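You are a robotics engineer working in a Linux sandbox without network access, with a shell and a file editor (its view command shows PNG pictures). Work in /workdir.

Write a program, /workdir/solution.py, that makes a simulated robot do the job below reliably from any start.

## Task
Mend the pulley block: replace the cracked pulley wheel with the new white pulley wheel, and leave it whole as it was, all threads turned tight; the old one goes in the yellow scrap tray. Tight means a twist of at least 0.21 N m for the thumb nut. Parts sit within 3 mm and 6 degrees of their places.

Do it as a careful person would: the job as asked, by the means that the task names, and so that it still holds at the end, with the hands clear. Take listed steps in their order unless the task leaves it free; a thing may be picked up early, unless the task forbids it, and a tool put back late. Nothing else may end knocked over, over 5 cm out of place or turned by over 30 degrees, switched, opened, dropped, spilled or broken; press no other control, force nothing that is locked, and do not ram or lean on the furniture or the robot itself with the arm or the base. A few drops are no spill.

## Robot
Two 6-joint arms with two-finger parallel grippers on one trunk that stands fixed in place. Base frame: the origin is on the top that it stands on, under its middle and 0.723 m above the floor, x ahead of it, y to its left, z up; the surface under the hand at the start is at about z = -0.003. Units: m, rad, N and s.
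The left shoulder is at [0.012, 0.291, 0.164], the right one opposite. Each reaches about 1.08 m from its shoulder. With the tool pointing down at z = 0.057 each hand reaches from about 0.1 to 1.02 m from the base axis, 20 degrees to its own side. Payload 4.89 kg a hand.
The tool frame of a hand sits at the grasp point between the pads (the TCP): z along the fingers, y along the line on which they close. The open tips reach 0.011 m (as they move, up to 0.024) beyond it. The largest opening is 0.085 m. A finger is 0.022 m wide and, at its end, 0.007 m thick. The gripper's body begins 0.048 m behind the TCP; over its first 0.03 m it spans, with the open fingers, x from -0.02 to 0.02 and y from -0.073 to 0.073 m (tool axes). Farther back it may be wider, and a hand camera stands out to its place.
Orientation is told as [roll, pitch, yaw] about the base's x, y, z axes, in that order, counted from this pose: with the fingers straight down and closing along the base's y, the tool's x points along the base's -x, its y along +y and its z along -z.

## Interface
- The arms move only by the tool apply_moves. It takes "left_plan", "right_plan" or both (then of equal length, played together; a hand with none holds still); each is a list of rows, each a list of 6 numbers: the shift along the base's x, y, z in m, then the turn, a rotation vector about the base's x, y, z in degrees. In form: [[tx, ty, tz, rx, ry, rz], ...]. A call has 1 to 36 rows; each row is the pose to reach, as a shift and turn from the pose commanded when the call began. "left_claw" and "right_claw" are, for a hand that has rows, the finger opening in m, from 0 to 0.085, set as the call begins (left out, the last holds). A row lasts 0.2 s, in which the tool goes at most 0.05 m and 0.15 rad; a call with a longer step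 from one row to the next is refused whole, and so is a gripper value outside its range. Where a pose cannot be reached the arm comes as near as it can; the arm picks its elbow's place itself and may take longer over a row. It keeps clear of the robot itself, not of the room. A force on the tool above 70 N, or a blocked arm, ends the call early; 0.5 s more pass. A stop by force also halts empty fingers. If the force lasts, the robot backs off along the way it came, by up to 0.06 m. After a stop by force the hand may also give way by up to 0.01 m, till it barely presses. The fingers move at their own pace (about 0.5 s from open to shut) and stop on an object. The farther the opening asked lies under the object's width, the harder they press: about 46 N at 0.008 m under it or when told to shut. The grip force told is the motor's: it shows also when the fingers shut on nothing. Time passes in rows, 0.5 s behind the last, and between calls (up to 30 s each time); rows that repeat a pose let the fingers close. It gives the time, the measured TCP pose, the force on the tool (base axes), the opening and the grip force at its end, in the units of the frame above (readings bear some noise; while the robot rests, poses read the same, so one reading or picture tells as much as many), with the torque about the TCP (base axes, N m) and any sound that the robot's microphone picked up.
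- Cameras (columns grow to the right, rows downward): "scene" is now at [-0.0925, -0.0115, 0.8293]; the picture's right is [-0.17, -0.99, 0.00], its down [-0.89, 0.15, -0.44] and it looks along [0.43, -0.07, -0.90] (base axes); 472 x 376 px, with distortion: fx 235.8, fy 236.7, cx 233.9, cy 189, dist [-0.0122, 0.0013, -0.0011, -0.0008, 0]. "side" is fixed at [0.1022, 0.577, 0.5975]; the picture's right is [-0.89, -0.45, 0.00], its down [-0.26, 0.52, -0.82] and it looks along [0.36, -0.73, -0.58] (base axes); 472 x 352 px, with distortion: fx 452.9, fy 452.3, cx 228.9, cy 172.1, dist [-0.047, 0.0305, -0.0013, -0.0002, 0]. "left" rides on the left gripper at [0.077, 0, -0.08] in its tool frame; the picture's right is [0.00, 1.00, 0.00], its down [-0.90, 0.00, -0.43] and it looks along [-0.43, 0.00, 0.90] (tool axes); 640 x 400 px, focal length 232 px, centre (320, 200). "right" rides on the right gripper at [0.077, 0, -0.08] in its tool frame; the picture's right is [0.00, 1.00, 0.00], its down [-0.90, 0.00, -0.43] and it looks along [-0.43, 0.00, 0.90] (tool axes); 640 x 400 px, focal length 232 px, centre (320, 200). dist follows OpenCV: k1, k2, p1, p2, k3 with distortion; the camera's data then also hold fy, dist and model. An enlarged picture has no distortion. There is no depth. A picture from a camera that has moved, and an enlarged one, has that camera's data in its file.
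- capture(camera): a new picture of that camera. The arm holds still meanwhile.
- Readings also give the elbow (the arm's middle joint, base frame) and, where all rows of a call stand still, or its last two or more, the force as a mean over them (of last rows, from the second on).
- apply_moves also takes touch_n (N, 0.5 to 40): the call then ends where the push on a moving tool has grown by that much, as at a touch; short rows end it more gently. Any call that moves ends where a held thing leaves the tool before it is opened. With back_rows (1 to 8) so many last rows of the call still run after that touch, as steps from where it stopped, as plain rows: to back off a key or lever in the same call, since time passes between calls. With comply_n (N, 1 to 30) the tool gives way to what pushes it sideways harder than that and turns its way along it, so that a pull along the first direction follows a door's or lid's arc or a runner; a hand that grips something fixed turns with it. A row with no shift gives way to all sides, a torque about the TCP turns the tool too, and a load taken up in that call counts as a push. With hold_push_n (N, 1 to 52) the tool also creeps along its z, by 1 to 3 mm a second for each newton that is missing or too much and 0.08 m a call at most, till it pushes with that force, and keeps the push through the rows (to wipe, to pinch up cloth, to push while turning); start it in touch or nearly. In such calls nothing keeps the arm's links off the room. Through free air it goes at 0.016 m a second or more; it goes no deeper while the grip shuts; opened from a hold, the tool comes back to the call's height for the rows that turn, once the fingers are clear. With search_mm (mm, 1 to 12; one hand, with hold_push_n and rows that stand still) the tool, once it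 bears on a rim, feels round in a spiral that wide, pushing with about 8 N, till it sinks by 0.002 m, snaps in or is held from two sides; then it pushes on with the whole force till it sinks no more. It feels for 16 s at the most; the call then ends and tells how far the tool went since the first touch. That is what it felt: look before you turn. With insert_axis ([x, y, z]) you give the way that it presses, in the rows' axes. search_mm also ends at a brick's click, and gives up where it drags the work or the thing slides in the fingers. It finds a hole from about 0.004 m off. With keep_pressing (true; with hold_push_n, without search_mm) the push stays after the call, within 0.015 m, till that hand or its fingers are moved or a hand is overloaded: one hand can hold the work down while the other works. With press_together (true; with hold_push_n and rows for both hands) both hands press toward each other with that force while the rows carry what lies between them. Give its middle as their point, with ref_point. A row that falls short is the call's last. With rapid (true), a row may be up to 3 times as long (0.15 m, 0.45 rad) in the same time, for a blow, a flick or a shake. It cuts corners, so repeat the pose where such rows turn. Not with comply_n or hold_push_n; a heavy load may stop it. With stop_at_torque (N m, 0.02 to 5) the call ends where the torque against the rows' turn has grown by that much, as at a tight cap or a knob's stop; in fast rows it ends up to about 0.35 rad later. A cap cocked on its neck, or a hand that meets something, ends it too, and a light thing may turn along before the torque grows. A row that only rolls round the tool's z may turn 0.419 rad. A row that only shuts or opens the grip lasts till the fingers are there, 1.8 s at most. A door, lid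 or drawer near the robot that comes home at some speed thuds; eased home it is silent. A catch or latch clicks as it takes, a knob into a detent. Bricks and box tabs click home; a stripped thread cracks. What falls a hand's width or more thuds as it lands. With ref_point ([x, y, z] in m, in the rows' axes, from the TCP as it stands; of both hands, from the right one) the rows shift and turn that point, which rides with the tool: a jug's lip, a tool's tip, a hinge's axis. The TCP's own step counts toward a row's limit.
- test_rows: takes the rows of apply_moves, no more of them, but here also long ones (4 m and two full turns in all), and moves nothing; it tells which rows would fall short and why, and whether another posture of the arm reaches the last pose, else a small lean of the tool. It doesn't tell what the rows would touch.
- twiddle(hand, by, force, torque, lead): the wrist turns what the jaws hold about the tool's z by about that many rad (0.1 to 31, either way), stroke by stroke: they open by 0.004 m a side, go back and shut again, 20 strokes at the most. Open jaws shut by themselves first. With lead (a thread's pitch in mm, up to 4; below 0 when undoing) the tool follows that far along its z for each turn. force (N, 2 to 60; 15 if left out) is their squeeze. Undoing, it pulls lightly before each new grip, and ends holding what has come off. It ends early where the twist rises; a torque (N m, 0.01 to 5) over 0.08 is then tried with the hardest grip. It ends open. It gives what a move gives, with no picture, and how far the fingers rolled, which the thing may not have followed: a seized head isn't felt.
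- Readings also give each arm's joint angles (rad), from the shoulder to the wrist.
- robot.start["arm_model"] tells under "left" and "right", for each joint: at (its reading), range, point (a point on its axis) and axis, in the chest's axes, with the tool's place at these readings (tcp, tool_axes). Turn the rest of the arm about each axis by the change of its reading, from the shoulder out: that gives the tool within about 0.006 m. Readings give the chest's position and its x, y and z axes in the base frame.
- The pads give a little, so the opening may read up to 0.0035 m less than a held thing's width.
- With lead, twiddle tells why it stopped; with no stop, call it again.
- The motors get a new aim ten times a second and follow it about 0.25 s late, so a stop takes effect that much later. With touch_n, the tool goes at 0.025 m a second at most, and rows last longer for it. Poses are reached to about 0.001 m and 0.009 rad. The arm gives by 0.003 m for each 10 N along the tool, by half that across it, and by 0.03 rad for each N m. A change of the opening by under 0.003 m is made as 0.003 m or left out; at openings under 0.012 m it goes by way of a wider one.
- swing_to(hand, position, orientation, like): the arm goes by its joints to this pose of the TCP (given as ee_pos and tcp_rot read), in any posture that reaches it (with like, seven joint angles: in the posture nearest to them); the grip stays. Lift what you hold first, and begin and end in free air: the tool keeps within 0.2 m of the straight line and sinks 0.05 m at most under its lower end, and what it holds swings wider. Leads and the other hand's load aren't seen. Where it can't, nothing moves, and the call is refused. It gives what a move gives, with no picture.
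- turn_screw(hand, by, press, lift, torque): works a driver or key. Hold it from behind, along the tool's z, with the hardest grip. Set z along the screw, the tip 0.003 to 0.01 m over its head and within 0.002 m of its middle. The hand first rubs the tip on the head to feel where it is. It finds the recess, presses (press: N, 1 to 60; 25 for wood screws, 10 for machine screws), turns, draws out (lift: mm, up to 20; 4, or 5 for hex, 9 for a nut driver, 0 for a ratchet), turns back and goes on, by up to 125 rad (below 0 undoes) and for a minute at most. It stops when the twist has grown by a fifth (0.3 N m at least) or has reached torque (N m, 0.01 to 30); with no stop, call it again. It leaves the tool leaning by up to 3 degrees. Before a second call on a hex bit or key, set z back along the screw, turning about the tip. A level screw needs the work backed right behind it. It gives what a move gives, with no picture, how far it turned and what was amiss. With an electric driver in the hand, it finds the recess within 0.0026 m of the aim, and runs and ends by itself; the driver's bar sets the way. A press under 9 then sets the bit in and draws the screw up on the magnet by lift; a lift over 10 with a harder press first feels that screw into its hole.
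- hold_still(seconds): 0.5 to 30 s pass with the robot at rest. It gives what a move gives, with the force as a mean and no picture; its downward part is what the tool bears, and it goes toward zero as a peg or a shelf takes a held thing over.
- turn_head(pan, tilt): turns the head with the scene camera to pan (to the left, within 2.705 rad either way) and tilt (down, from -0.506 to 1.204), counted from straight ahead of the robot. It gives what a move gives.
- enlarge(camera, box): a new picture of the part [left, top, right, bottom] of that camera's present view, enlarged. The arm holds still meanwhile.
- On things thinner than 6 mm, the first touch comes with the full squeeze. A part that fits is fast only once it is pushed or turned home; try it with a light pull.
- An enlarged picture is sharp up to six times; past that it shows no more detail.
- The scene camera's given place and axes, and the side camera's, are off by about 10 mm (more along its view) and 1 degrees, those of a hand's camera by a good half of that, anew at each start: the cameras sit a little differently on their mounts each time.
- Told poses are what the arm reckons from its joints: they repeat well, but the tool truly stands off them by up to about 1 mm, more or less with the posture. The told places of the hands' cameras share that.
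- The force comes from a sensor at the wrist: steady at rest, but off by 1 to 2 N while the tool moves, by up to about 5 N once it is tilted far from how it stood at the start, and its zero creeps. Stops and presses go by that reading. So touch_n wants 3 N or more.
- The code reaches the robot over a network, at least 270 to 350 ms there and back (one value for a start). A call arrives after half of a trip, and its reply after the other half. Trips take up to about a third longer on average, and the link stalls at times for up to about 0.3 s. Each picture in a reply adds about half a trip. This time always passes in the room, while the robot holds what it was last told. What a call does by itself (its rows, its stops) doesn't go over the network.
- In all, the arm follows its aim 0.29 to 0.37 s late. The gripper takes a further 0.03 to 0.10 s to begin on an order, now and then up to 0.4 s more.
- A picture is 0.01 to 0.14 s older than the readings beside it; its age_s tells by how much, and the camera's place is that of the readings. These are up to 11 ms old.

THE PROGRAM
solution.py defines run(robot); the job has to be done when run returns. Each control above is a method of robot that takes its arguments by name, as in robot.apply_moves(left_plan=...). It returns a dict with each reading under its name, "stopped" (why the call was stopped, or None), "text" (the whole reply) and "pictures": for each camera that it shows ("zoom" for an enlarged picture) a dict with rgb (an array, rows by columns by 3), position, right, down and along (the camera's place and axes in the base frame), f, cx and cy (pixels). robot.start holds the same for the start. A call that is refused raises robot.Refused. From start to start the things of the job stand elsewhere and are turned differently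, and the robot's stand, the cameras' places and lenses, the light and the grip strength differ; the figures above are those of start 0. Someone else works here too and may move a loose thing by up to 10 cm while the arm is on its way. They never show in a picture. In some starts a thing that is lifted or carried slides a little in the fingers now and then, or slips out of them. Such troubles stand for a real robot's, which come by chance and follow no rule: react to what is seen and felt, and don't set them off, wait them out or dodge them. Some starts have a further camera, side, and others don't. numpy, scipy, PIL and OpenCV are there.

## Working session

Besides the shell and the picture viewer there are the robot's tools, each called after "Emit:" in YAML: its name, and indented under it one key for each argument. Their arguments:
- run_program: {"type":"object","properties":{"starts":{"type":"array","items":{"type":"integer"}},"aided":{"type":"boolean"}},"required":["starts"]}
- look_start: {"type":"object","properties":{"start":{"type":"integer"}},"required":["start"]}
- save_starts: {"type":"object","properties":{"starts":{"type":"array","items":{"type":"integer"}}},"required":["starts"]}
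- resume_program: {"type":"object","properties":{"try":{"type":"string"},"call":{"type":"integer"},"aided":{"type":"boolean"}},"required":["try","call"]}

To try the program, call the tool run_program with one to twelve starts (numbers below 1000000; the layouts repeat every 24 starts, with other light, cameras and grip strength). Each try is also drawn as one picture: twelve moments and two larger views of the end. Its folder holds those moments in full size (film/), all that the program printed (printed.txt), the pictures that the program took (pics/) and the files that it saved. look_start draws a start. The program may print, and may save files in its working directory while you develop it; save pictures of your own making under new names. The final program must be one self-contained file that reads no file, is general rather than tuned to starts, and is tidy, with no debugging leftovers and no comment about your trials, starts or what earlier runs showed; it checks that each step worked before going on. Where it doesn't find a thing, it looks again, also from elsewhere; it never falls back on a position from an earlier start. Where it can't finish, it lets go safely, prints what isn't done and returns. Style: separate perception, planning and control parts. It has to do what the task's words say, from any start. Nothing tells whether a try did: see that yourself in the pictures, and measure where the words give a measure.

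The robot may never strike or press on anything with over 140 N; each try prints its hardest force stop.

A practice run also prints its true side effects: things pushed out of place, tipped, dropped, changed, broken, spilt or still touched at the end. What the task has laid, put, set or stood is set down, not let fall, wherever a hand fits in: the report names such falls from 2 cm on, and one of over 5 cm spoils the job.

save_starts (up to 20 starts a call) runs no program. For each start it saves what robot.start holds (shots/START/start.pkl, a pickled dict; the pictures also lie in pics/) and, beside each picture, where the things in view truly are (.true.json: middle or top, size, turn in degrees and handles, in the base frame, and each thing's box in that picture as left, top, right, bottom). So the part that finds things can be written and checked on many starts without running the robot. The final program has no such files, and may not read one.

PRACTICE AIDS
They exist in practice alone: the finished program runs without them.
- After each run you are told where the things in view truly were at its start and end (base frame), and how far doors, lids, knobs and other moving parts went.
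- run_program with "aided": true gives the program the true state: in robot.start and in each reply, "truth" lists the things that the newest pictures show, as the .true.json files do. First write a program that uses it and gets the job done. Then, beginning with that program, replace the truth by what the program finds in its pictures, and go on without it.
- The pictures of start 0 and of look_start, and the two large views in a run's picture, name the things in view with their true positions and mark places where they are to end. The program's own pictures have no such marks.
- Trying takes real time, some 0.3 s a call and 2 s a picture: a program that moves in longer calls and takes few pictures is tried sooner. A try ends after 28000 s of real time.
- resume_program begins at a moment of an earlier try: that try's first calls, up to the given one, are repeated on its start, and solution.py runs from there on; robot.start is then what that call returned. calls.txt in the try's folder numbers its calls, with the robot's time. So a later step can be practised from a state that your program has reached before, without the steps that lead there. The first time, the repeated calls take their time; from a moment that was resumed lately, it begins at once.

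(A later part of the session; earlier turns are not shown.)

View /workdir/pics/m0.png

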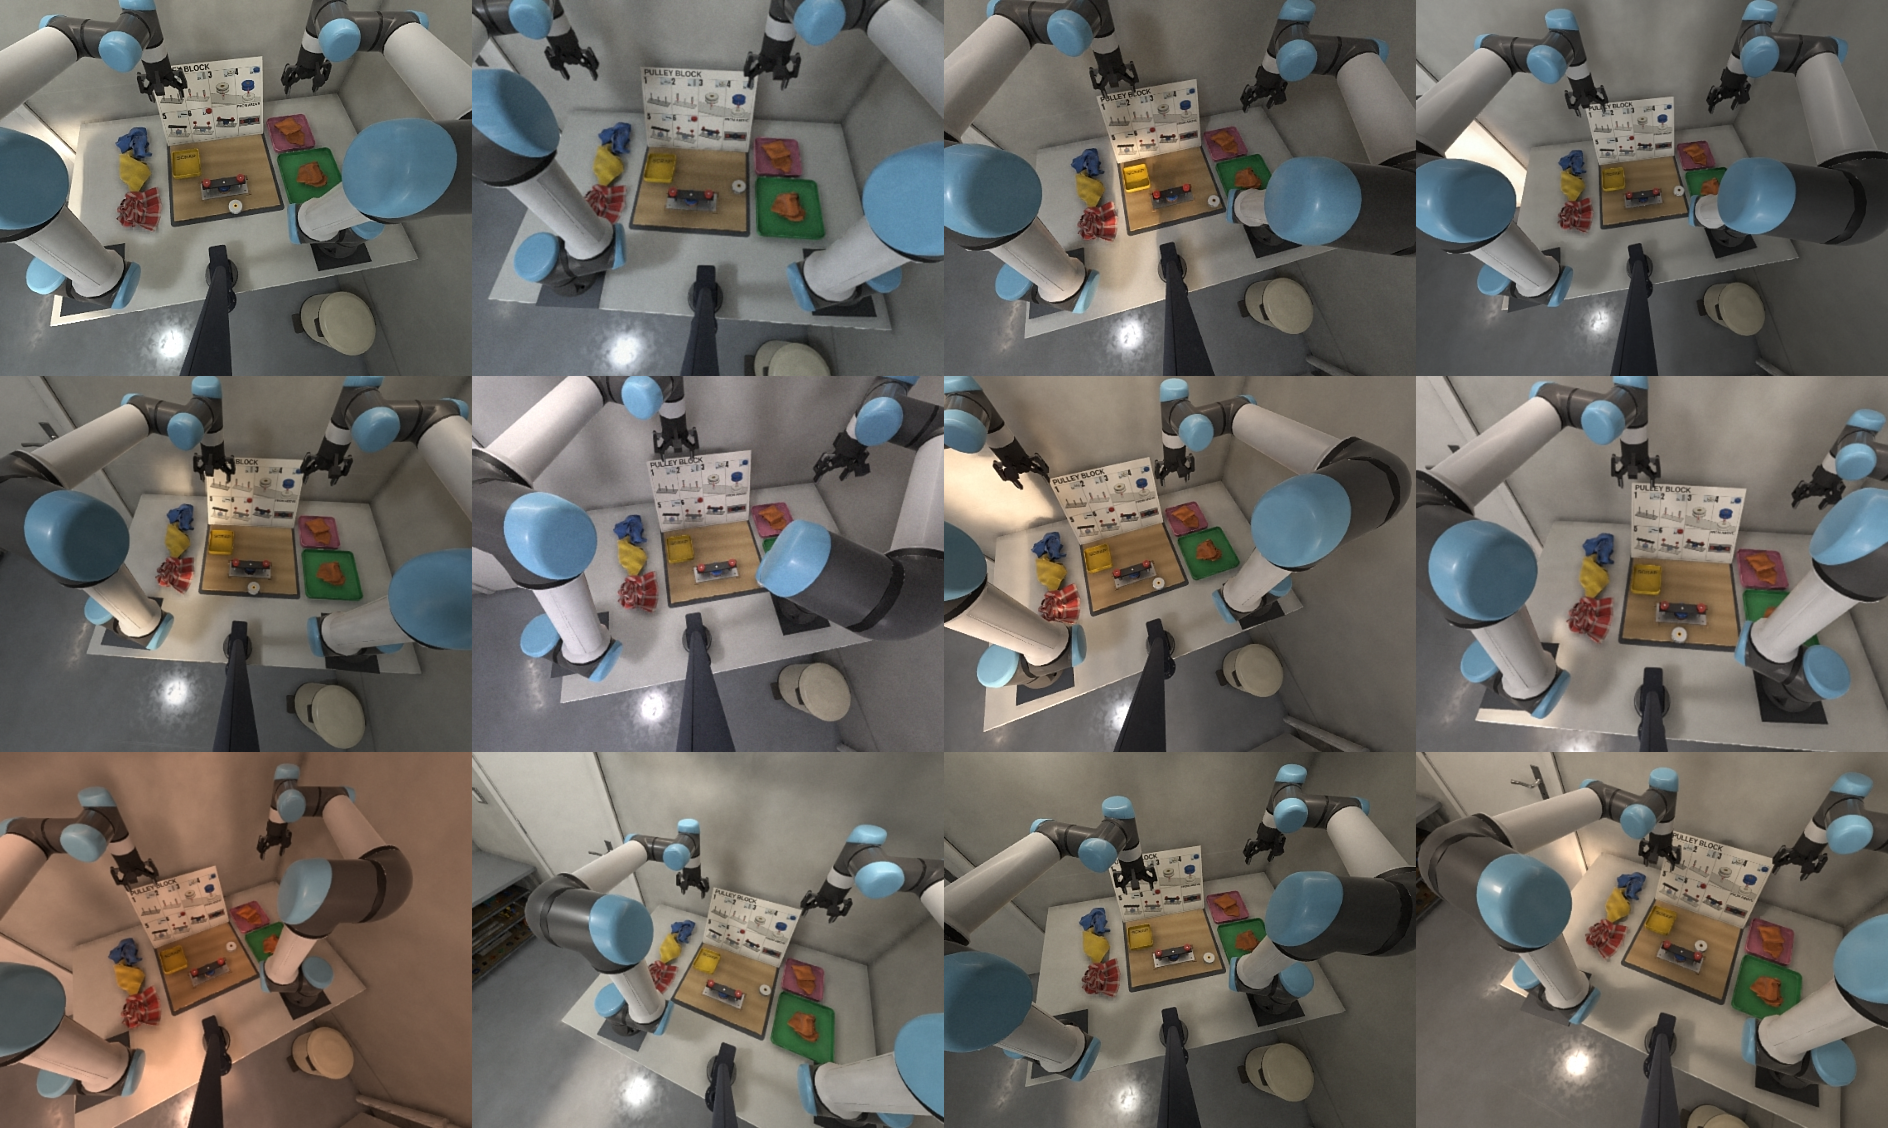

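```bash
cd /workdir; cat > summ.py <<'E'
import json,glob,pickle,numpy as np
def things(s):
    seen={}
    for f in sorted(glob.glob(f'shots/{s}/pics/*.true.json')):
        for t in json.load(open(f))['things']:
            seen[(t['name'],tuple(t.get('centre',t.get('top',[]))))]=t
    return list(seen.values())
if __name__=='__main__':
  for s in range(24):
    T=things(s)
    st=pickle.load(open(f'shots/{s}/start.pkl','rb'))
    cov=[t for t in T if t['name']=='pulley cover'][0]
    c=np.array(cov['centre']);a=np.radians(cov['yaw']+90)
    R=np.array([[np.cos(a),np.sin(a),0],[-np.sin(a),np.cos(a),0],[0,0,1]])
    f=lambda t:np.round(R@(np.array(t['centre'])-c)*1000).astype(int).tolist()
    print(s,'side' in st['pictures'],c,cov['yaw'],'new',[f(t) for t in T if t['name']=='pulley wheel' and abs(f(t)[0])+abs(f(t)[1])>5],'crk',[f(t)[2] for t in T if t['name'].startswith('crack')],'tray',[f(t) for t in T if t['name']=='scrap tray'],np.round(st['left_ee_pos'],2),np.round(st['right_ee_pos'],2))
E
python3 summ.py
cat > solution.py <<'E'
import numpy as np, pickle
from scipy.spatial.transform import Rotation as Rot
def run(robot):
    st=robot.start
    for t in st['truth']: print(t)
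    cov=[t for t in st['truth'] if t['name']=='pulley cover'][0]
    c=np.array(cov['centre'])
    r=robot.enlarge(camera='scene',box=[150,50,270,150])
    P={h:np.array(st[h+'_ee_pos']) for h in ('left','right')}
    R={h:Rot.identity() for h in P}
    def go(h,p,rv=(0,0,0),claw=None):
        Rn=Rot.from_rotvec(np.radians(rv)) if not isinstance(rv,Rot) else rv
        d=np.array(p)-P[h]; w=(Rn*R[h].inv()).as_rotvec()
        n=int(max(np.linalg.norm(d)/0.04,np.linalg.norm(w)/0.13))+1
        rows=[list(d*(i+1)/n)+list(np.degrees(w)*(i+1)/n) for i in range(n)]
        kw={h+'_plan':rows}
        if claw is not None: kw[h+'_claw']=claw
        r=robot.apply_moves(**kw)
        P[h]=np.array(p);R[h]=Rn
        print(r['text'], list(r['pictures']), list(r))
        return r
    go('left',[0.4,0.35,0.3])
    r=robot.enlarge(camera='scene',box=[150,50,270,150])
    print(r['text'],{k:v for k,v in r['pictures']['zoom'].items() if k!='rgb'},r['pictures']['zoom']['rgb'].shape)
    r=robot.enlarge(camera='scene',box=[160,130,290,230])
    go('right',c+[0,0,0.15])
    r=robot.capture(camera='right')
    print(r['text'])
    r=robot.enlarge(camera='right',box=[200,80,440,230])
    print(r['text'],{k:v for k,v in r['pictures']['zoom'].items() if k!='rgb'},r['pictures']['zoom']['rgb'].shape)
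    go('right',c+[0,0,0.06])
    r=robot.capture(camera='right')
    go('right',c+[-0.06,0,0.04])
    r=robot.enlarge(camera='right',box=[160,150,480,350])
    go('right',c+[0,0,0.06],(0,0,90))
    r=robot.capture(camera='right')
    for t in r['truth']: print(t)
E
```

```text
0 True [ 0.311 -0.055  0.058] -90.0 new [[-85, -30, -42]] crk [-37] tray [[130, 135, -39]] [0.55 0.09 0.26] [ 0.5  -0.35  0.28]
1 True [0.322 0.06  0.056] -92.0 new [[66, -171, -41]] crk [-36] tray [[130, 135, -39]] [0.62 0.43 0.29] [ 0.54 -0.16  0.34]
2 True [ 0.283 -0.065  0.054] -89.0 new [[-67, -168, -42]] crk [-37] tray [[131, 134, -39]] [0.56 0.05 0.34] [ 0.42 -0.42  0.3 ]
3 True [ 0.299 -0.081  0.052] -95.0 new [[14, -181, -42]] crk [-37] tray [[129, 137, -40]] [0.56 0.06 0.33] [ 0.44 -0.43  0.35]
4 True [ 0.319 -0.026  0.059] -88.0 new [[-87, -17, -42]] crk [-37] tray [[129, 136, -40]] [0.54 0.14 0.29] [ 0.51 -0.23  0.34]
5 True [ 0.253 -0.12   0.057] -90.0 new [[-75, -183, -42]] crk [-37] tray [[129, 136, -39]] [ 0.56 -0.03  0.33] [ 0.38 -0.51  0.34]
6 True [0.312 0.033 0.057] -88.0 new [[-78, -87, -42]] crk [-37] tray [[129, 136, -39]] [0.62 0.28 0.31] [ 0.52 -0.22  0.28]
7 True [ 0.28  -0.094  0.057] -92.0 new [[-80, 6, -42]] crk [-37] tray [[129, 135, -40]] [0.56 0.07 0.35] [ 0.59 -0.52  0.26]
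8 True [ 0.284 -0.058  0.059] -86.0 new [[80, -149, -42]] crk [-37] tray [[130, 135, -40]] [0.56 0.09 0.35] [ 0.57 -0.47  0.34]
9 True [0.283 0.072 0.058] -94.0 new [[87, -169, -42]] crk [-37] tray [[131, 134, -39]] [0.58 0.32 0.29] [ 0.53 -0.19  0.35]
10 True [ 0.313 -0.06   0.052] -90.0 new [[-43, -151, -41]] crk [-36] tray [[130, 135, -39]] [0.47 0.03 0.29] [ 0.52 -0.45  0.3 ]
11 True [0.326 0.007 0.052] -96.0 new [[76, -63, -42]] crk [-37] tray [[132, 134, -39]] [0.54 0.16 0.25] [ 0.6  -0.28  0.28]
12 True [0.303 0.043 0.058] -90.0 new [[-60, -163, -42]] crk [-37] tray [[130, 135, -40]] [0.64 0.32 0.26] [ 0.53 -0.18  0.34]
13 True [ 0.275 -0.07   0.057] -91.0 new [[89, -12, -42]] crk [-37] tray [[131, 134, -39]] [0.55 0.1  0.27] [ 0.59 -0.39  0.3 ]
14 True [ 0.282 -0.09   0.06 ] -90.0 new [[0, 150, -42]] crk [-37] tray [[131, 134, -39]] [0.46 0.11 0.36] [ 0.55 -0.4   0.35]
15 True [ 0.325 -0.047  0.052] -86.0 new [[-99, -49, -42]] crk [-37] tray [[131, 134, -39]] [0.55 0.09 0.32] [ 0.57 -0.28  0.25]
16 True [ 0.281 -0.079  0.06 ] -88.0 new [[-81, 18, -42]] crk [-37] tray [[131, 134, -40]] [0.56 0.03 0.3 ] [ 0.6  -0.46  0.26]
17 True [0.287 0.059 0.052] -89.0 new [[27, -184, -42]] crk [-37] tray [[130, 136, -39]] [0.48 0.29 0.32] [ 0.53 -0.19  0.33]
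18 True [ 0.312 -0.072  0.059] -91.0 new [[-86, -131, -42]] crk [-37] tray [[130, 136, -40]] [0.56 0.02 0.3 ] [ 0.55 -0.42  0.35]
19 True [ 0.288 -0.072  0.051] -88.0 new [[94, -7, -42]] crk [-37] tray [[129, 136, -39]] [0.47 0.08 0.35] [ 0.55 -0.45  0.32]
20 True [0.31  0.027 0.051] -85.0 new [[-98, 53, -42]] crk [-37] tray [[129, 135, -39]] [0.66 0.32 0.29] [ 0.65 -0.24  0.29]
21 True [ 0.293 -0.024  0.055] -89.0 new [[-87, -127, -42]] crk [-37] tray [[130, 135, -40]] [0.58 0.2  0.26] [ 0.56 -0.4   0.29]
22 True [0.3   0.051 0.059] -96.0 new [[-75, -152, -41]] crk [-36] tray [[131, 134, -39]] [0.51 0.24 0.34] [ 0.53 -0.17  0.26]
23 True [ 0.33  -0.103  0.056] -87.0 new [[34, -170, -42]] crk [-37] tray [[129, 136, -39]] [0.56 0.07 0.34] [ 0.51 -0.4   0.27]
```

Emit:
run_program:
  starts: [0]
  aided: true

```text
start 0: the program ran to its end; ended at 16 s after 13 calls; force stops 0; side effects: none; picture: runs/003_start0/film.png
truly, at the start (base frame, m): pulley wheel middle [0.226, -0.085, 0.016], turned 133.0 degrees; pulley wheel middle [0.311, -0.055, 0.041], turned -90.0 degrees; pulley cover middle [0.311, -0.055, 0.058], turned -90.0 degrees; distance sleeve middle [0.311, 0.007, 0.032], turned -90.0 degrees; thumb nut middle [0.311, 0.007, 0.072], turned -90.0 degrees; thumb nut middle [0.311, -0.117, 0.072], turned -90.0 degrees; cracked pulley wheel middle [0.311, -0.055, 0.021], turned -90.0 degrees; yellow scrap tray top [0.441, 0.08, 0.01], turned -90.0 degrees; pulley block leaflet middle [0.65, -0.054, 0.13], turned -90.0 degrees; orange sock middle [0.547, -0.381, 0.016], its own corners (two of the hem, then the upper outer ends) [[0.464, -0.421, 0.007], [0.562, -0.406, 0.023], [0.544, -0.392, 0.003], [0.556, -0.337, 0.003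]], the middle of its top edge [0.553, -0.329, 0.027], 38% lying open; scrap tray middle [0.441, 0.08, 0.019], turned -90.0 degrees; sock tray middle [0.531, -0.38, 0.01], turned -90.0 degrees; napkin middle [0.583, 0.283, 0.014], its own corners [[0.617, 0.254, 0.003], [0.521, 0.241, -0.002], [0.519, 0.327, 0.041], [0.624, 0.28, -0.002]], 25% lying open; orange sock middle [0.308, -0.408, 0.026], its own corners (two of the hem, then the upper outer ends) [[0.276, -0.458, 0.007], [0.341, -0.371, 0.005], [0.305, -0.35, 0.003], [0.359, -0.374, 0.012]], the middle of its top edge [0.334, -0.442, 0.029], 28% lying open; face cloth middle [0.44, 0.29, 0.021], its own corners [[0.461, 0.238, 0.026], [0.406, 0.287, 0.0], [0.427, 0.227, 0.003], [0.546, 0.301, 0.0]], 24% lying open; linen tray middle [0.311, -0.405, 0.01], turned -90.0 degrees
truly, at the end (base frame, m): pulley wheel middle [0.226, -0.085, 0.016], turned 133.0 degrees; pulley wheel middle [0.311, -0.055, 0.041], turned -90.0 degrees; pulley cover middle [0.311, -0.055, 0.058], turned -90.0 degrees; distance sleeve middle [0.311, 0.007, 0.032], turned -90.0 degrees; distance sleeve middle [0.311, -0.117, 0.032], turned -90.0 degrees; thumb nut middle [0.311, 0.007, 0.072], turned -90.0 degrees; thumb nut middle [0.311, -0.117, 0.072], turned -90.0 degrees; cracked pulley wheel middle [0.311, -0.055, 0.021], turned -90.0 degrees; yellow scrap tray top [0.441, 0.08, 0.01], turned -90.0 degrees; pulley plate middle [0.311, -0.055, 0.042], turned -90.0 degrees; pulley block board middle [0.381, -0.055, 0.005], turned -90.0 degrees; scrap tray middle [0.441, 0.08, 0.019], turned -90.0 degrees; face cloth middle [0.44, 0.29, 0.021], its own corners [[0.461, 0.238, 0.026], [0.406, 0.287, 0.0], [0.427, 0.227, 0.003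], [0.546, 0.301, 0.0]], 24% lying open; tea towel middle [0.283, 0.281, 0.016], its own corners [[0.304, 0.327, 0.03], [0.246, 0.305, -0.002], [0.179, 0.215, 0.014], [0.349, 0.198, -0.002]], 22% lying open; pulley block leaflet middle [0.65, -0.054, 0.13], turned -90.0 degrees; napkin middle [0.583, 0.283, 0.014], its own corners [[0.617, 0.254, 0.003], [0.521, 0.241, -0.002], [0.519, 0.327, 0.041], [0.624, 0.28, -0.002]], 25% lying open
 'yaw': -90.0, 'tilt': 0, 'foot_top_z': [0.031, 0.051]}
{'name': 'pulley cover', 'centre': [0.311, -0.055, 0.058], 'size': [0.16, 0.032, 0.01], 'yaw': -90.0, 'tilt': 0, 'foot_top_z': [0.053, 0.063]}
{'name': 'distance sleeve', 'centre': [0.311, 0.007, 0.032], 'size': [0.016, 0.016, 0.042], 'yaw': -90.0, 'tilt': 0, 'foot_top_z': [0.011, 0.053]}
{'name': 'distance sleeve', 'centre': [0.311, -0.117, 0.032], 'size': [0.016, 0.016, 0.042], 'yaw': -90.0, 'tilt': 0, 'foot_top_z': [0.011, 0.053]}
{'name': 'thumb nut', 'centre': [0.311, 0.007, 0.072], 'size': [0.028, 0.028, 0.017], 'yaw': -90.0, 'tilt': 0, 'foot_top_z': [0.063, 0.08]}
{'name': 'thumb nut', 'centre': [0.311, -0.117, 0.072], 'size': [0.028, 0.028, 0.017], 'yaw': -90.0, 'tilt': 0, 'foot_top_z': [0.063, 0.08]}
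{'name': 'cracked pulley wheel', 'centre': [0.311, -0.055, 0.021], 'size': [0.05, 0.05, 0.02], 'yaw': -90.0, 'tilt': 0, 'foot_top_z': [0.011, 0.031]}
{'name': 'yellow scrap tray', 'top': [0.441, 0.08, 0.01], 'size': [0.1, 0.11], 'yaw': -90.0}
{'name': 'pulley plate', 'centre': [0.311, -0.055, 0.042], 'size': [0.18, 0.07, 0.071], 'yaw': -90.0, 'tilt': 0, 'foot_top_z': [0.006, 0.077]}
{'name': 'pulley block board', 'centre': [0.381, -0.055, 0.005], 'size': [0.4, 0.34, 0.015], 'yaw': -90.0, 'tilt': 0, 'foot_top_z': [-0.003, 0.012]}
{'name': 'scrap tray', 'centre': [0.441, 0.08, 0.019], 'size': [0.11, 0.12, 0.025], 'yaw': -90.0, 'tilt': 0, 'foot_top_z': [0.006, 0.031]}
{'name': 'face cloth', 'centre': [0.44, 0.29, 0.021], 'corners': [[0.346, 0.275, 0.013], [0.427, 0.227, 0.003], [0.55, 0.298, 0.013], [0.521, 0.346, 0.027]], 'top_z': 0.049, 'own_corners': [[0.461, 0.238, 0.026], [0.406, 0.287, 0.0], [0.427, 0.227, 0.003], [0.546, 0.301, 0.0]], 'lies_open': 0.24}
{'name': 'tea towel', 'centre': [0.283, 0.281, 0.016], 'corners': [[0.224, 0.335, 0.006], [0.179, 0.215, 0.014], [0.353, 0.196, 0.02], [0.339, 0.325, 0.01]], 'top_z': 0.053, 'own_corners': [[0.304, 0.327, 0.03], [0.246, 0.305, -0.002], [0.179, 0.215, 0.014], [0.349, 0.198, -0.002]], 'lies_open': 0.22}
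{'name': 'pulley block leaflet', 'centre': [0.65, -0.054, 0.13], 'size': [0.42, 0.193, 0.265], 'yaw': -90.0, 'tilt': 0, 'foot_top_z': [-0.003, 0.263]}
{'name': 'napkin', 'centre': [0.583, 0.283, 0.014], 'corners': [[0.519, 0.327, 0.041], [0.52, 0.22, 0.008], [0.668, 0.25, 0.003], [0.635, 0.362, 0.004]], 'top_z': 0.042, 'own_corners': [[0.617, 0.254, 0.003], [0.521, 0.241, -0.002], [0.519, 0.327, 0.041], [0.624, 0.28, -0.002]], 'lies_open': 0.25}
```

```bash
cd /workdir/runs/003_start0; ls . pics; cat calls.txt; grep -v "^{'name" printed.txt | cut -c1-600 | head -70
```

```text
.:
calls.txt
film
film.png
pics
printed.txt
solution.py

pics:
000_left.json
000_left.png
000_right.json
000_right.png
000_scene.json
000_scene.png
000_side.json
000_side.png
001_zoom.json
001_zoom.png
003_zoom.json
003_zoom.png
004_zoom.json
004_zoom.png
007_right.json
007_right.png
008_zoom.json
008_zoom.png
010_right.json
010_right.png
012_zoom.json
012_zoom.png
015_right.json
015_right.png
1 0.2 s enlarge
2 3.0 s apply_moves
3 3.3 s enlarge
4 3.9 s enlarge
5 6.8 s apply_moves
6 7.2 s capture
7 7.7 s enlarge
8 9.5 s apply_moves
9 9.8 s capture
10 11.4 s apply_moves
11 11.7 s enlarge
12 15.5 s apply_moves
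13 15.8 s capture
time_s: 3.0
left_ee_pos: [0.3996, 0.3502, 0.2999]
left_tcp_rot: [-0.004, -0.002, 0.0]
left_force: [-0.1, -0.3, -0.2]
left_moment: [0.04, 0.01, -0.01]
left_grip_width: 0.0853
left_grasp_force: 0.0
left_joint angles: [-0.197, -0.419, 0.0, 2.016, 1.599, 1.567, -0.197]
left_elbow: [-0.1081, 0.379, 0.552]
right_ee_pos: [0.4963, -0.3482, 0.2781]
right_tcp_rot: [0.0, 0.0, -0.002]
right_force: [0.1, 0.2, -0.2]
right_moment: [-0.02, 0.01, 0.0]
right_grip_width: 0.0853
right_grasp_force: 0.0
right_joint angles: [-0.145, -0.155, 0.0, 1.888, 1.735, 1.571, -0.143]
right_elbow: [-0.0041, -0.4038, 0.5839]
left joints allow a turn about the tool's z of: [2.793, -3.142]
chest position: [0.0, 0.0001, 0.164]
chest axes: [[1.0, 0.0001, 0.0], [-0.0001, 1.0, 0.0], [0.0, 0.0, 1.0]]
head pan, tilt: [-0.169, 1.119] [] ['stopped', 'text', 'time_s', 'left_ee_pos', 'left_tcp_rot', 'left_force', 'left_moment', 'left_grip_width', 'left_grasp_force', 'left_joint angles', 'left_elbow', 'right_ee_pos', 'right_tcp_rot', 'right_force', 'right_moment', 'right_grip_width', 'right_grasp_force', 'right_joint angles', 'right_elbow', "left joints allow a turn about the tool's z of", 'chest position', 'chest axes', 'head pan, tilt', 'truth', 'pictures']
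3.76 times; it has an f, cx and cy of its own {'position': array([-0.0926, -0.0115,  0.8293]), 'right': array([-0.1678, -0.9858,  0.    ]), 'down': array([-0.8868,  0.151 , -0.4368]), 'along': array([ 0.4306, -0.0733, -0.8995]), 'f': 887.2, 'cx': 325.8, 'cy': 522.2, 'age_s': 0.026} (376, 472, 3)
time_s: 6.8
left_ee_pos: [0.3999, 0.3502, 0.2999]
left_tcp_rot: [0.0, 0.0, 0.0]
left_force: [-0.1, -0.1, -0.1]
left_moment: [0.0, 0.0, 0.0]
left_grip_width: 0.0853
left_grasp_force: 0.1
left_joint angles: [-0.194, -0.415, 0.0, 2.014, 1.599, 1.571, -0.194]
left_elbow: [-0.1073, 0.3801, 0.5531]
right_ee_pos: [0.3105, -0.0547, 0.2075]
right_tcp_rot: [-0.003, -0.002, -0.002]
right_force: [0.5, -0.2, 0.1]
right_moment: [0.03, 0.08, -0.01]
right_grip_width: 0.0853
right_grasp_force: 0.1
right_joint angles: [0.665, -0.106, 0.0, 2.033, 1.927, 1.574, 0.667]
right_elbow: [0.02, -0.442, 0.5872]
right joints allow a turn about the tool's z of: [2.269, -3.665]
chest position: [0.0, 0.0001, 0.164]
chest axes: [[1.0, 0.0, 0.0], [0.0, 1.0, 0.0], [0.0, 0.0, 1.0]]
head pan, tilt: [-0.169, 1.119] [] ['stopped', 'text', 'time_s', 'left_ee_pos', 'left_tcp_rot', 'left_force', 'left_moment', 'left_grip_width', 'left_grasp_force', 'left_joint angles', 'left_elbow', 'right_ee_pos', 'right_tcp_rot', 'right_force', 'right_moment', 'right_grip_width', 'right_grasp_force', 'right_joint angles', 'right_elbow', "right joints allow a turn about the tool's z of", 'chest position', 'chest axes', 'head pan, tilt', 'truth', 'pictures']
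taken
2.67 times; it has an f, cx and cy of its own {'position': array([ 0.2339, -0.0557,  0.2873]), 'right': array([7.e-04, 1.e+00, 6.e-04]), 'down': array([ 9.021e-01, -9.000e-04,  4.314e-01]), 'along': array([ 4.314e-01,  3.000e-04, -9.021e-01]), 'f': 619.5, 'cx': 320.0, 'cy': 320.0, 'age_s': 0.029} (400, 640, 3)
time_s: 9.5
left_ee_pos: [0.3999, 0.3502, 0.2999]
left_tcp_rot: [0.0, 0.0, 0.0]
left_force: [0.0, -0.4, -0.3]
left_moment: [0.04, 0.03, -0.01]
left_grip_width: 0.0853
left_grasp_force: 0.1
left_joint angles: [-0.194, -0.415, 0.0, 2.014, 1.599, 1.571, -0.194]
left_elbow: [-0.1073, 0.3801, 0.5531]
right_ee_pos: [0.3109, -0.0559, 0.1177]
right_tcp_rot: [0.0, 0.0, -0.002]
right_force: [0.4, 0.1, 0.1]
right_moment: [-0.02, 0.07, 0.0]
right_grip_width: 0.0853
right_grasp_force: 0.0
right_joint angles: [0.66, 0.009, 0.0, 2.187, 2.194, 1.571, 0.661]
right_elbow: [0.059, -0.4119, 0.5889]
right joints allow a turn about the tool's z of: [2.269, -3.665]
chest position: [0.0, 0.0001, 0.164]
chest axes: [[1.0, 0.0, 0.0], [0.0, 1.0, 0.0], [0.0, 0.0, 1.0]]
head pan, tilt: [-0.169, 1.119] [] ['stopped', 'text', 'time_s', 'left_ee_pos', 'left_tcp_rot', 'left_force', 'left_moment', 'left_grip_width', 'left_grasp_force', 'left_joint angles', 'left_elbow', 'right_ee_pos', 'right_tcp_rot', 'right_force', 'right_moment', 'right_grip_width', 'right_grasp_force', 'right_joint angles', 'right_elbow', "right joints allow a turn about the tool's z of", 'chest position', 'chest axes', 'head pan, tilt', 'truth', 'pictures']
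time_s: 11.4
left_ee_pos: [0.3999, 0.3501, 0.2999]
left_tcp_rot: [0.0, 0.0, 0.0]
left_force: [-0.3, -0.3, -0.1]
```

```bash
cd /workdir; cat > mont.py <<'E'
import sys
from PIL import Image, ImageDraw
def mont(files,out,cols=3,w=640,h=400):
    rows=(len(files)+cols-1)//cols
    M=Image.new('RGB',(w*cols,h*rows))
    for i,f in enumerate(files):
        im=Image.open(f).convert('RGB') if isinstance(f,str) else Image.fromarray(f)
        s=min(w/im.width,h/im.height); im=im.resize((int(im.width*s),int(im.height*s)),Image.LANCZOS)
        if isinstance(f,str): ImageDraw.Draw(im).text((3,3),f[-36:],fill=(0,255,0))
        M.paste(im,(w*(i%cols),h*(i//cols)))
    M.save(out)
if __name__=='__main__':
    cols=int(sys.argv[1]); w=int(sys.argv[2])
    mont(sys.argv[3:],'/workdir/pics/m.png',cols,w,w*400//640)
E
cd runs/003_start0/pics; python3 /workdir/mont.py 3 640 003_zoom.png 007_right.png 008_zoom.png 010_right.png 012_zoom.png 015_right.png
```

```text
(no output)
```

View /workdir/pics/m.png

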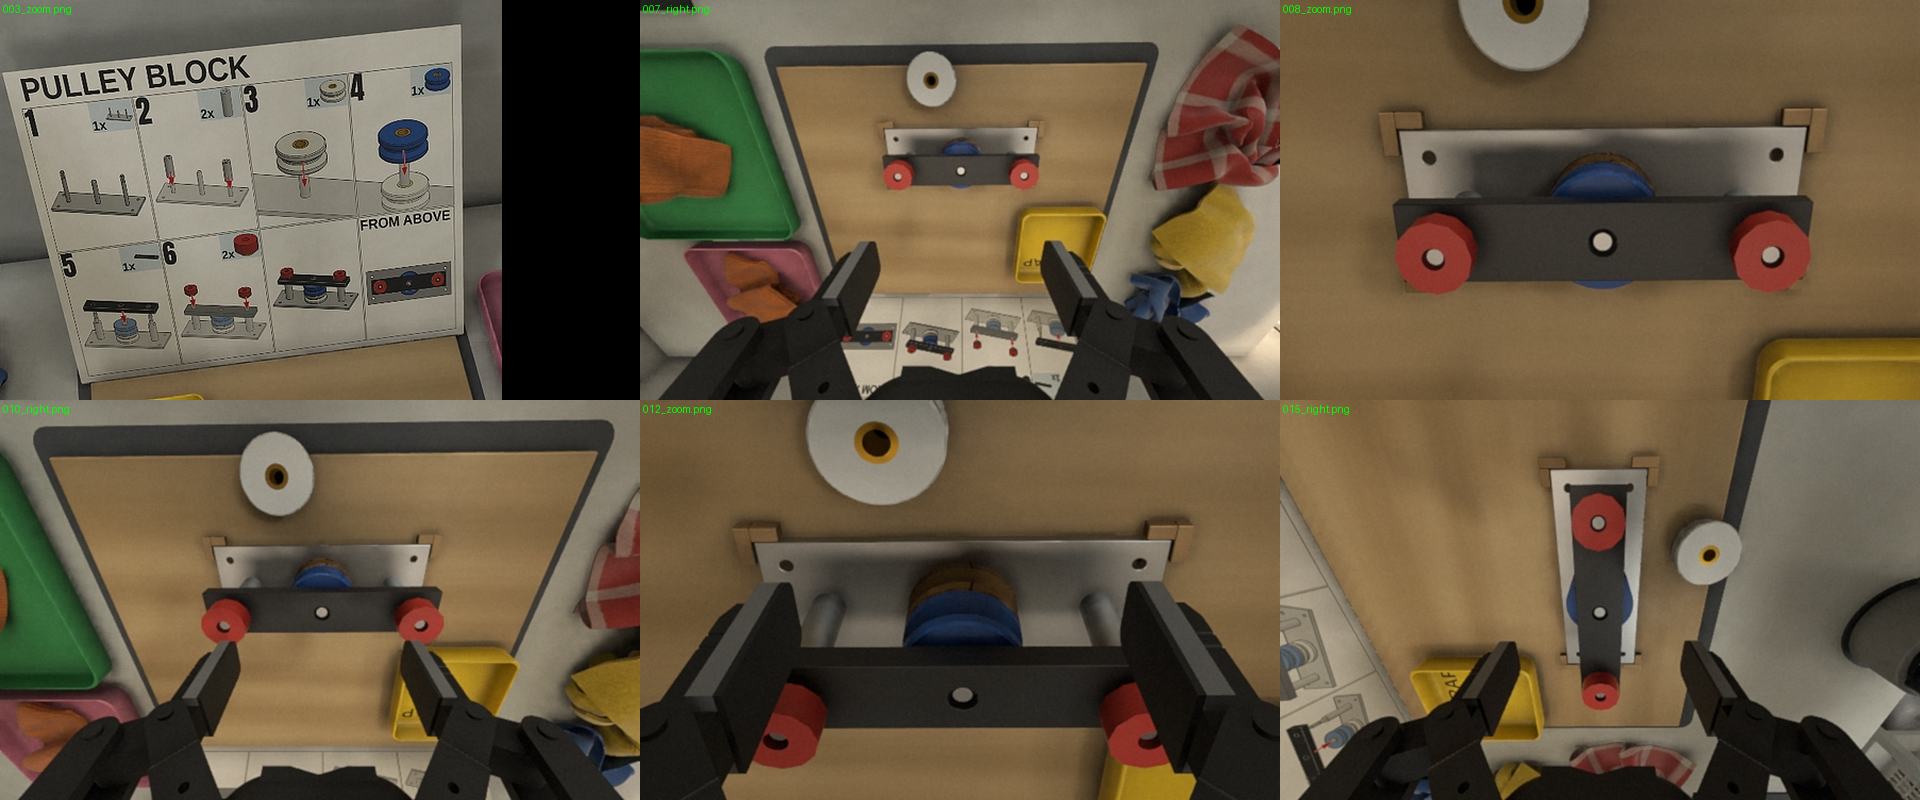

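```bash
cd /workdir; mkdir -p exp; cat > exp/lib.py <<'E'
import numpy as np, pickle
from scipy.spatial.transform import Rotation as Rot
class Arm:
    def __init__(s,robot,h):
        s.robot=robot;s.h=h;s.r=robot.start
        s.sync()
    def sync(s):
        s.p=np.array(s.r[s.h+'_ee_pos']);s.R=Rot.from_euler('xyz',s.r[s.h+'_tcp_rot'])
    def show(s,tag=''):
        r=s.r;h=s.h
        extra=[l for l in r['text'].split('\n') if not l.startswith(('left_','right_','chest','head','time_s'))and 'joints allow' not in l]
        print(tag,r['time_s'],r[h+'_ee_pos'],r[h+'_tcp_rot'],'F',r[h+'_force'],'M',r[h+'_moment'],'w',r[h+'_grip_width'],r[h+'_grasp_force'],'|',r['stopped'],extra)
    def go(s,p=None,yaw=None,claw=None,step=0.04,hold=1,tag='',**kw):
        p=s.p if p is None else np.array(p,float)
        Rn=s.R if yaw is None else (yaw if isinstance(yaw,Rot) else Rot.from_euler('z',yaw,degrees=True))
        d=p-s.p; w=(Rn*s.R.inv()).as_rotvec()
        n=int(max(np.linalg.norm(d)/step,np.linalg.norm(w)/0.14))+1
        rows=[[float(v) for v in list(d*(i+1)/n)+list(np.degrees(w)*(i+1)/n)] for i in range(n)]
        rows+=[rows[-1]]*hold
        kw[s.h+'_plan']=rows
        if claw is not None: kw[s.h+'_claw']=claw
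        s.r=s.robot.apply_moves(**kw)
        s.p=p;s.R=Rn
        if s.r['stopped'] or 'hold_push_n' in kw or 'comply_n' in kw: s.sync()
        s.show(tag+' go '+str(np.round(p,4)))
        return s.r
    def call(s,name,**kw):
        s.r=getattr(s.robot,name)(**kw); s.sync(); s.show(name); return s.r
    def shot(s,name,box=None):
        r=s.robot.capture(camera=s.h) if box is None else s.robot.enlarge(camera=s.h,box=box)
        pickle.dump((r,s.r),open(name+'.pkl','wb'))
        return r
    def truth(s,*words):
        r=s.robot.capture(camera=s.h)
        for t in r['truth']:
            if any(w in t['name'] for w in words): print('   T',t['name'],t.get('centre'),t.get('yaw'),t.get('tilt'),t.get('foot_top_z'))
E
cat exp/lib.py - > solution.py <<'E'
def run(robot):
    st=robot.start
    cov=[t for t in st['truth'] if t['name']=='pulley cover'][0]
    c=np.array(cov['centre'])
    L=Arm(robot,'left');A=Arm(robot,'right')
    L.go([0.45,0.40,0.3])
    A.go([0.41,-0.15,0.06],0)
    for w in (0.085,0.07,0.06,0.05,0.04,0.028,0.0):
        A.go([0.41,-0.15,0.038],0,claw=w,hold=3)
        A.go([0.41,-0.15,0.008],step=0.001,touch_n=3,hold=0)
        A.call('hold_still',seconds=0.5)
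    A.go([0.41,-0.15,0.13],0,claw=0.045)
    n=c+[0,-0.062,0]
    A.go([n[0],n[1],0.13],90)
    A.go([n[0],n[1],0.089],90,step=0.01)
    A.shot('a')
    A.call('twiddle',hand='right',by=-6.28,force=30,lead=-1.25)
    A.truth('nut','plate')
    A.call('twiddle',hand='right',by=-6.28,force=30,lead=-1.25,torque=1.0)
    A.truth('nut','plate')
    A.call('twiddle',hand='right',by=-12.56,force=15,lead=-1.25)
    A.truth('nut','plate')
    print(A.r['text'])
E
```

```text
(no output)
```

Emit:
run_program:
  starts: [0]
  aided: true

```text
start 0: the program ran to its end; ended at 204 s after 33 calls; force stops 0; side effects: none; picture: runs/004_start0/film.png
truly, at the start (base frame, m): pulley wheel middle [0.226, -0.085, 0.016], turned 133.0 degrees; pulley wheel middle [0.311, -0.055, 0.041], turned -90.0 degrees; pulley cover middle [0.311, -0.055, 0.058], turned -90.0 degrees; distance sleeve middle [0.311, 0.007, 0.032], turned -90.0 degrees; thumb nut middle [0.311, 0.007, 0.072], turned -90.0 degrees; thumb nut middle [0.311, -0.117, 0.072], turned -90.0 degrees; cracked pulley wheel middle [0.311, -0.055, 0.021], turned -90.0 degrees; yellow scrap tray top [0.441, 0.08, 0.01], turned -90.0 degrees; pulley block leaflet middle [0.65, -0.054, 0.13], turned -90.0 degrees; orange sock middle [0.547, -0.381, 0.016], its own corners (two of the hem, then the upper outer ends) [[0.464, -0.421, 0.007], [0.562, -0.406, 0.023], [0.544, -0.392, 0.003], [0.556, -0.337, 0.003]], the middle of its top edge [0.553, -0.329, 0.027], 38% lying open; scrap tray middle [0.441, 0.08, 0.019], turned -90.0 degrees; sock tray middle [0.531, -0.38, 0.01], turned -90.0 degrees; napkin middle [0.583, 0.283, 0.014], its own corners [[0.617, 0.254, 0.003], [0.521, 0.241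, -0.002], [0.519, 0.327, 0.041], [0.624, 0.28, -0.002]], 25% lying open; orange sock middle [0.308, -0.408, 0.026], its own corners (two of the hem, then the upper outer ends) [[0.276, -0.458, 0.007], [0.341, -0.371, 0.005], [0.305, -0.35, 0.003], [0.359, -0.374, 0.012]], the middle of its top edge [0.334, -0.442, 0.029], 28% lying open; face cloth middle [0.44, 0.29, 0.021], its own corners [[0.461, 0.238, 0.026], [0.406, 0.287, 0.0], [0.427, 0.227, 0.003], [0.546, 0.301, 0.0]], 24% lying open; linen tray middle [0.311, -0.405, 0.01], turned -90.0 degrees
truly, at the end (base frame, m): pulley wheel middle [0.226, -0.085, 0.016], turned 133.0 degrees; pulley wheel middle [0.31, -0.055, 0.041], turned -90.0 degrees; pulley cover middle [0.31, -0.055, 0.058], turned -90.0 degrees; distance sleeve middle [0.31, 0.007, 0.032], turned -90.0 degrees; distance sleeve middle [0.31, -0.117, 0.032], turned -90.0 degrees; thumb nut middle [0.31, 0.007, 0.072], turned -90.0 degrees; thumb nut middle [0.31, -0.117, 0.077], turned -91.0 degrees; cracked pulley wheel middle [0.31, -0.055, 0.021], turned -90.0 degrees; yellow scrap tray top [0.441, 0.08, 0.01], turned -90.0 degrees; pulley plate middle [0.31, -0.055, 0.042], turned -90.0 degrees; pulley block board middle [0.381, -0.055, 0.005], turned -90.0 degrees; scrap tray middle [0.441, 0.08, 0.019], turned -90.0 degrees; orange sock middle [0.308, -0.408, 0.026], its own corners (two of the hem, then the upper outer ends) [[0.276, -0.458, 0.007], [0.341, -0.371, 0.005], [0.305, -0.35, 0.003], [0.359, -0.374, 0.012]], the middle of its top edge [0.334, -0.442, 0.029], 28% lying open; face cloth middle [0.44, 0.29, 0.021], its own corners [[0.461, 0.238, 0.026], [0.406, 0.287, 0.0], [0.427, 0.227, 0.003], [0.546, 0.301, 0.0]],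 24% lying open; linen tray middle [0.311, -0.405, 0.01], turned -90.0 degrees; napkin middle [0.583, 0.283, 0.014], its own corners [[0.617, 0.254, 0.003], [0.521, 0.241, -0.002], [0.519, 0.327, 0.041], [0.624, 0.28, -0.002]], 25% lying open
 as much as was asked; the commanded pose now lies on the row's line, as far along as the tool got"]
hold_still 54.4 [0.4098, -0.1503, 0.0304] [0.0, 0.0, 0.007] F [0.6, 0.0, 0.3] M [0.0, 0.09, 0.03] w 0.0 36.2 | None []
 go [ 0.41 -0.15  0.13] 56.1 [0.41, -0.1492, 0.1304] [0.0, 0.0, -0.001] F [0.4, -0.7, -0.4] M [0.11, 0.06, 0.0] w 0.0446 0.1 | None []
 go [ 0.311 -0.117  0.13 ] 59.7 [0.3113, -0.1166, 0.1297] [0.0, 0.0, 1.567] F [0.3, 0.1, -0.5] M [0.0, 0.06, -0.01] w 0.0446 0.0 | None []
 go [ 0.311 -0.117  0.089] 61.9 [0.3109, -0.1167, 0.0891] [0.0, 0.0, 1.565] F [0.5, 0.3, 0.0] M [-0.04, 0.08, 0.01] w 0.0446 0.0 | None []
twiddle 104.2 [0.3113, -0.1167, 0.0898] [-0.003, -0.003, 1.559] F [0.4, 0.2, -0.2] M [-0.02, 0.05, 0.0] w 0.0418 0.0 | None ['fingers rolled: -6.283', 'strokes: 4']
   T thumb nut [0.311, 0.007, 0.072] -90.0 0 [0.063, 0.08]
   T thumb nut [0.311, -0.117, 0.073] -90.0 0 [0.064, 0.081]
   T pulley plate [0.311, -0.055, 0.042] -90.0 0 [0.006, 0.077]
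twiddle 139.3 [0.3109, -0.1163, 0.0904] [0.009, -0.009, 1.555] F [0.2, 0.1, 0.1] M [0.0, 0.02, -0.01] w 0.041 0.0 | None ['fingers rolled: -6.283', 'strokes: 4']
   T thumb nut [0.311, 0.007, 0.072] -90.0 0 [0.063, 0.08]
   T thumb nut [0.31, -0.117, 0.074] -91.0 0 [0.066, 0.083]
   T pulley plate [0.31, -0.055, 0.042] -90.0 0 [0.006, 0.077]
twiddle 203.5 [0.3104, -0.1167, 0.0931] [0.005, -0.003, 1.552] F [0.4, 0.4, -0.3] M [-0.06, 0.05, 0.0] w 0.041 0.2 | None ['fingers rolled: -12.566', 'strokes: 6']
   T thumb nut [0.31, 0.007, 0.072] -90.0 0 [0.063, 0.08]
   T thumb nut [0.31, -0.117, 0.077] -91.0 0 [0.068, 0.085]
   T pulley plate [0.31, -0.055, 0.042] -90.0 0 [0.006, 0.077]
time_s: 203.5
left_ee_pos: [0.4497, 0.4, 0.3002]
left_tcp_rot: [0.0, 0.0, 0.0]
left_force: [0.5, -0.3, -0.5]
left_mean force: [0.26, -0.54, -0.32]
left_moment: [0.05, 0.08, -0.02]
left_grip_width: 0.0853
left_grasp_force: 0.1
left_joint angles: [-0.298, -0.297, 0.0, 1.939, 1.642, 1.571, -0.3]
left_elbow: [-0.0571, 0.377, 0.5701]
right_ee_pos: [0.3104, -0.1167, 0.0931]
right_tcp_rot: [0.005, -0.003, 1.552]
right_force: [0.4, 0.4, -0.3]
right_mean force: [0.11, 0.29, -0.21]
right_moment: [-0.06, 0.05, 0.0]
right_grip_width: 0.041
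right_grasp_force: 0.2
right_joint angles: [0.529, -0.07, 0.0, 2.34, 2.267, 1.566, -1.023]
right_elbow: [0.031, -0.429, 0.588]
chest position: [0.0, 0.0001, 0.164]
chest axes: [[1.0, 0.0, 0.0], [0.0, 1.0, 0.0], [0.0, 0.0, 1.0]]
head pan, tilt: [-0.169, 1.119]
fingers rolled: -12.566
strokes: 6
```

```bash
cd /workdir; head -23 runs/004_start0/printed.txt | cut -c1-420
```

```text
 go [0.45 0.4  0.3 ] 2.8 [0.4494, 0.4002, 0.3001] [-0.002, 0.0, 0.0] F [0.3, -0.4, -0.2] M [0.05, 0.04, -0.02] w 0.0853 0.1 | None []
 go [ 0.41 -0.15  0.06] 5.6 [0.4095, -0.1499, 0.0596] [0.0, 0.0, -0.002] F [0.2, -0.2, -0.1] M [0.03, 0.04, -0.01] w 0.0853 0.1 | None []
 go [ 0.41  -0.15   0.038] 7.4 [0.4096, -0.1501, 0.038] [0.0, 0.0, -0.002] F [0.6, -0.2, -0.1] M [0.02, 0.1, -0.02] w 0.0853 0.0 | None []
 go [ 0.41  -0.15   0.008] 12.9 [0.4102, -0.1497, 0.0173] [0.0, 0.0, -0.002] F [0.3, 0.0, 0.2] M [-0.04, 0.07, -0.02] w 0.0853 0.1 | stopped in row 24 (right hand): the force on the tool changed by as much as was asked; the commanded pose now lies on the row's line, as far along as the tool got ["stopped in row 24 (right hand): the force on the tool changed by as much as was asked; the commanded pose now lies on the 
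hold_still 14.3 [0.4103, -0.1497, 0.0174] [0.0, 0.0, -0.002] F [0.2, 0.0, -0.3] M [-0.02, 0.04, -0.01] w 0.0853 0.2 | None []
 go [ 0.41  -0.15   0.038] 16.1 [0.4093, -0.1507, 0.0379] [0.0, 0.0, -0.002] F [0.5, -0.1, -0.8] M [0.02, 0.08, -0.01] w 0.0706 0.0 | None []
 go [ 0.41  -0.15   0.008] 20.6 [0.4099, -0.1502, 0.0228] [0.0, 0.0, -0.002] F [0.1, -0.1, 0.4] M [0.02, 0.0, 0.0] w 0.0706 0.0 | stopped in row 18 (right hand): the force on the tool changed by as much as was asked; the commanded pose now lies on the row's line, as far along as the tool got ["stopped in row 18 (right hand): the force on the tool changed by as much as was asked; the commanded pose now lies on the row
hold_still 22.0 [0.4099, -0.1502, 0.0228] [0.0, 0.0, -0.002] F [-0.2, -0.2, 0.2] M [0.03, -0.02, 0.0] w 0.0706 0.0 | None []
 go [ 0.41  -0.15   0.038] 23.7 [0.4094, -0.1503, 0.0375] [0.0, 0.0, 0.007] F [0.1, -0.2, -0.1] M [0.02, 0.03, 0.0] w 0.0605 0.0 | None []
 go [ 0.41  -0.15   0.008] 27.7 [0.4102, -0.15, 0.0252] [0.0, 0.0, 0.007] F [0.1, -0.1, 0.6] M [0.01, 0.04, 0.01] w 0.0605 0.1 | stopped in row 15 (right hand): the force on the tool changed by as much as was asked; the commanded pose now lies on the row's line, as far along as the tool got ["stopped in row 15 (right hand): the force on the tool changed by as much as was asked; the commanded pose now lies on the row'
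hold_still 29.0 [0.4102, -0.15, 0.0253] [0.0, 0.0, 0.007] F [0.3, 0.2, 0.4] M [-0.03, 0.06, 0.02] w 0.0605 0.2 | None []
 go [ 0.41  -0.15   0.038] 30.8 [0.4101, -0.1501, 0.038] [0.0, 0.0, -0.002] F [0.0, 0.2, -0.5] M [-0.02, -0.01, -0.01] w 0.0504 0.1 | None []
 go [ 0.41  -0.15   0.008] 34.4 [0.4095, -0.1497, 0.0275] [0.0, 0.0, -0.002] F [0.4, -0.1, 0.0] M [0.02, 0.06, 0.0] w 0.0504 0.1 | stopped in row 14 (right hand): the force on the tool changed by as much as was asked; the commanded pose now lies on the row's line, as far along as the tool got ["stopped in row 14 (right hand): the force on the tool changed by as much as was asked; the commanded pose now lies on the ro
hold_still 35.8 [0.4095, -0.1497, 0.0275] [0.0, 0.0, -0.002] F [0.3, -0.3, 0.0] M [0.05, 0.04, -0.02] w 0.0504 0.1 | None []
 go [ 0.41  -0.15   0.038] 37.5 [0.4102, -0.1505, 0.0381] [0.0, 0.0, -0.002] F [0.1, -0.2, -0.7] M [0.04, 0.0, -0.02] w 0.0403 0.0 | None []
 go [ 0.41  -0.15   0.008] 40.8 [0.4103, -0.1504, 0.0291] [0.0, 0.0, -0.002] F [0.2, -0.3, 0.4] M [0.03, 0.03, 0.02] w 0.0403 0.0 | stopped in row 12 (right hand): the force on the tool changed by as much as was asked; the commanded pose now lies on the row's line, as far along as the tool got ["stopped in row 12 (right hand): the force on the tool changed by as much as was asked; the commanded pose now lies on the r
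hold_still 42.1 [0.4103, -0.1504, 0.0291] [0.0, 0.0, -0.002] F [0.5, 0.0, 0.2] M [0.0, 0.08, 0.0] w 0.0403 0.0 | None []
 go [ 0.41  -0.15   0.038] 43.9 [0.4092, -0.1502, 0.0378] [0.0, 0.0, -0.002] F [0.3, 0.0, 0.0] M [0.01, 0.03, -0.02] w 0.0284 0.2 | None []
 go [ 0.41  -0.15   0.008] 47.0 [0.4098, -0.1503, 0.0301] [0.0, 0.0, -0.002] F [0.6, -0.2, 0.5] M [0.03, 0.07, 0.0] w 0.0284 0.1 | stopped in row 11 (right hand): the force on the tool changed by as much as was asked; the commanded pose now lies on the row's line, as far along as the tool got ["stopped in row 11 (right hand): the force on the tool changed by as much as was asked; the commanded pose now lies on the ro
hold_still 48.3 [0.4098, -0.1503, 0.0301] [0.0, 0.0, -0.002] F [0.0, 0.0, 0.3] M [0.0, 0.01, 0.0] w 0.0284 0.1 | None []
 go [ 0.41  -0.15   0.038] 50.1 [0.4097, -0.15, 0.0385] [0.0, 0.0, 0.007] F [0.3, -0.1, -0.2] M [0.02, 0.06, 0.0] w 0.0 35.0 | None []
 go [ 0.41  -0.15   0.008] 53.0 [0.4098, -0.1503, 0.0304] [0.0, 0.0, 0.007] F [0.5, -0.2, 0.6] M [0.03, 0.06, 0.02] w 0.0 36.3 | stopped in row 10 (right hand): the force on the tool changed by as much as was asked; the commanded pose now lies on the row's line, as far along as the tool got ["stopped in row 10 (right hand): the force on the tool changed by as much as was asked; the commanded pose now lies on the row'
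hold_still 54.4 [0.4098, -0.1503, 0.0304] [0.0, 0.0, 0.007] F [0.6, 0.0, 0.3] M [0.0, 0.09, 0.03] w 0.0 36.2 | None []
```

```bash
cd /workdir; sed -i "s/'|',r\['stopped'\],extra)/'|',[e[:150] for e in extra])/" exp/lib.py; cat exp/lib.py - > solution.py <<'E'
import time
def run(robot):
    A=Arm(robot,'right')
    t=time.time()
    for i in range(3):
        A.call('twiddle',hand='right',by=-25,force=15,lead=-1.25)
        A.truth('nut','plate')
        print(time.time()-t)
        if A.r['right_grip_width']<0.032: break
    A.shot('a')
    A.go(A.p+[0,0,0.02],step=0.002)
    A.truth('nut','plate')
    A.shot('b',[200,200,440,350])
    A.go(A.p+[0,0,0.02],step=0.002)
    A.shot('c',[200,180,440,330])
E
```

```text
(no output)
```

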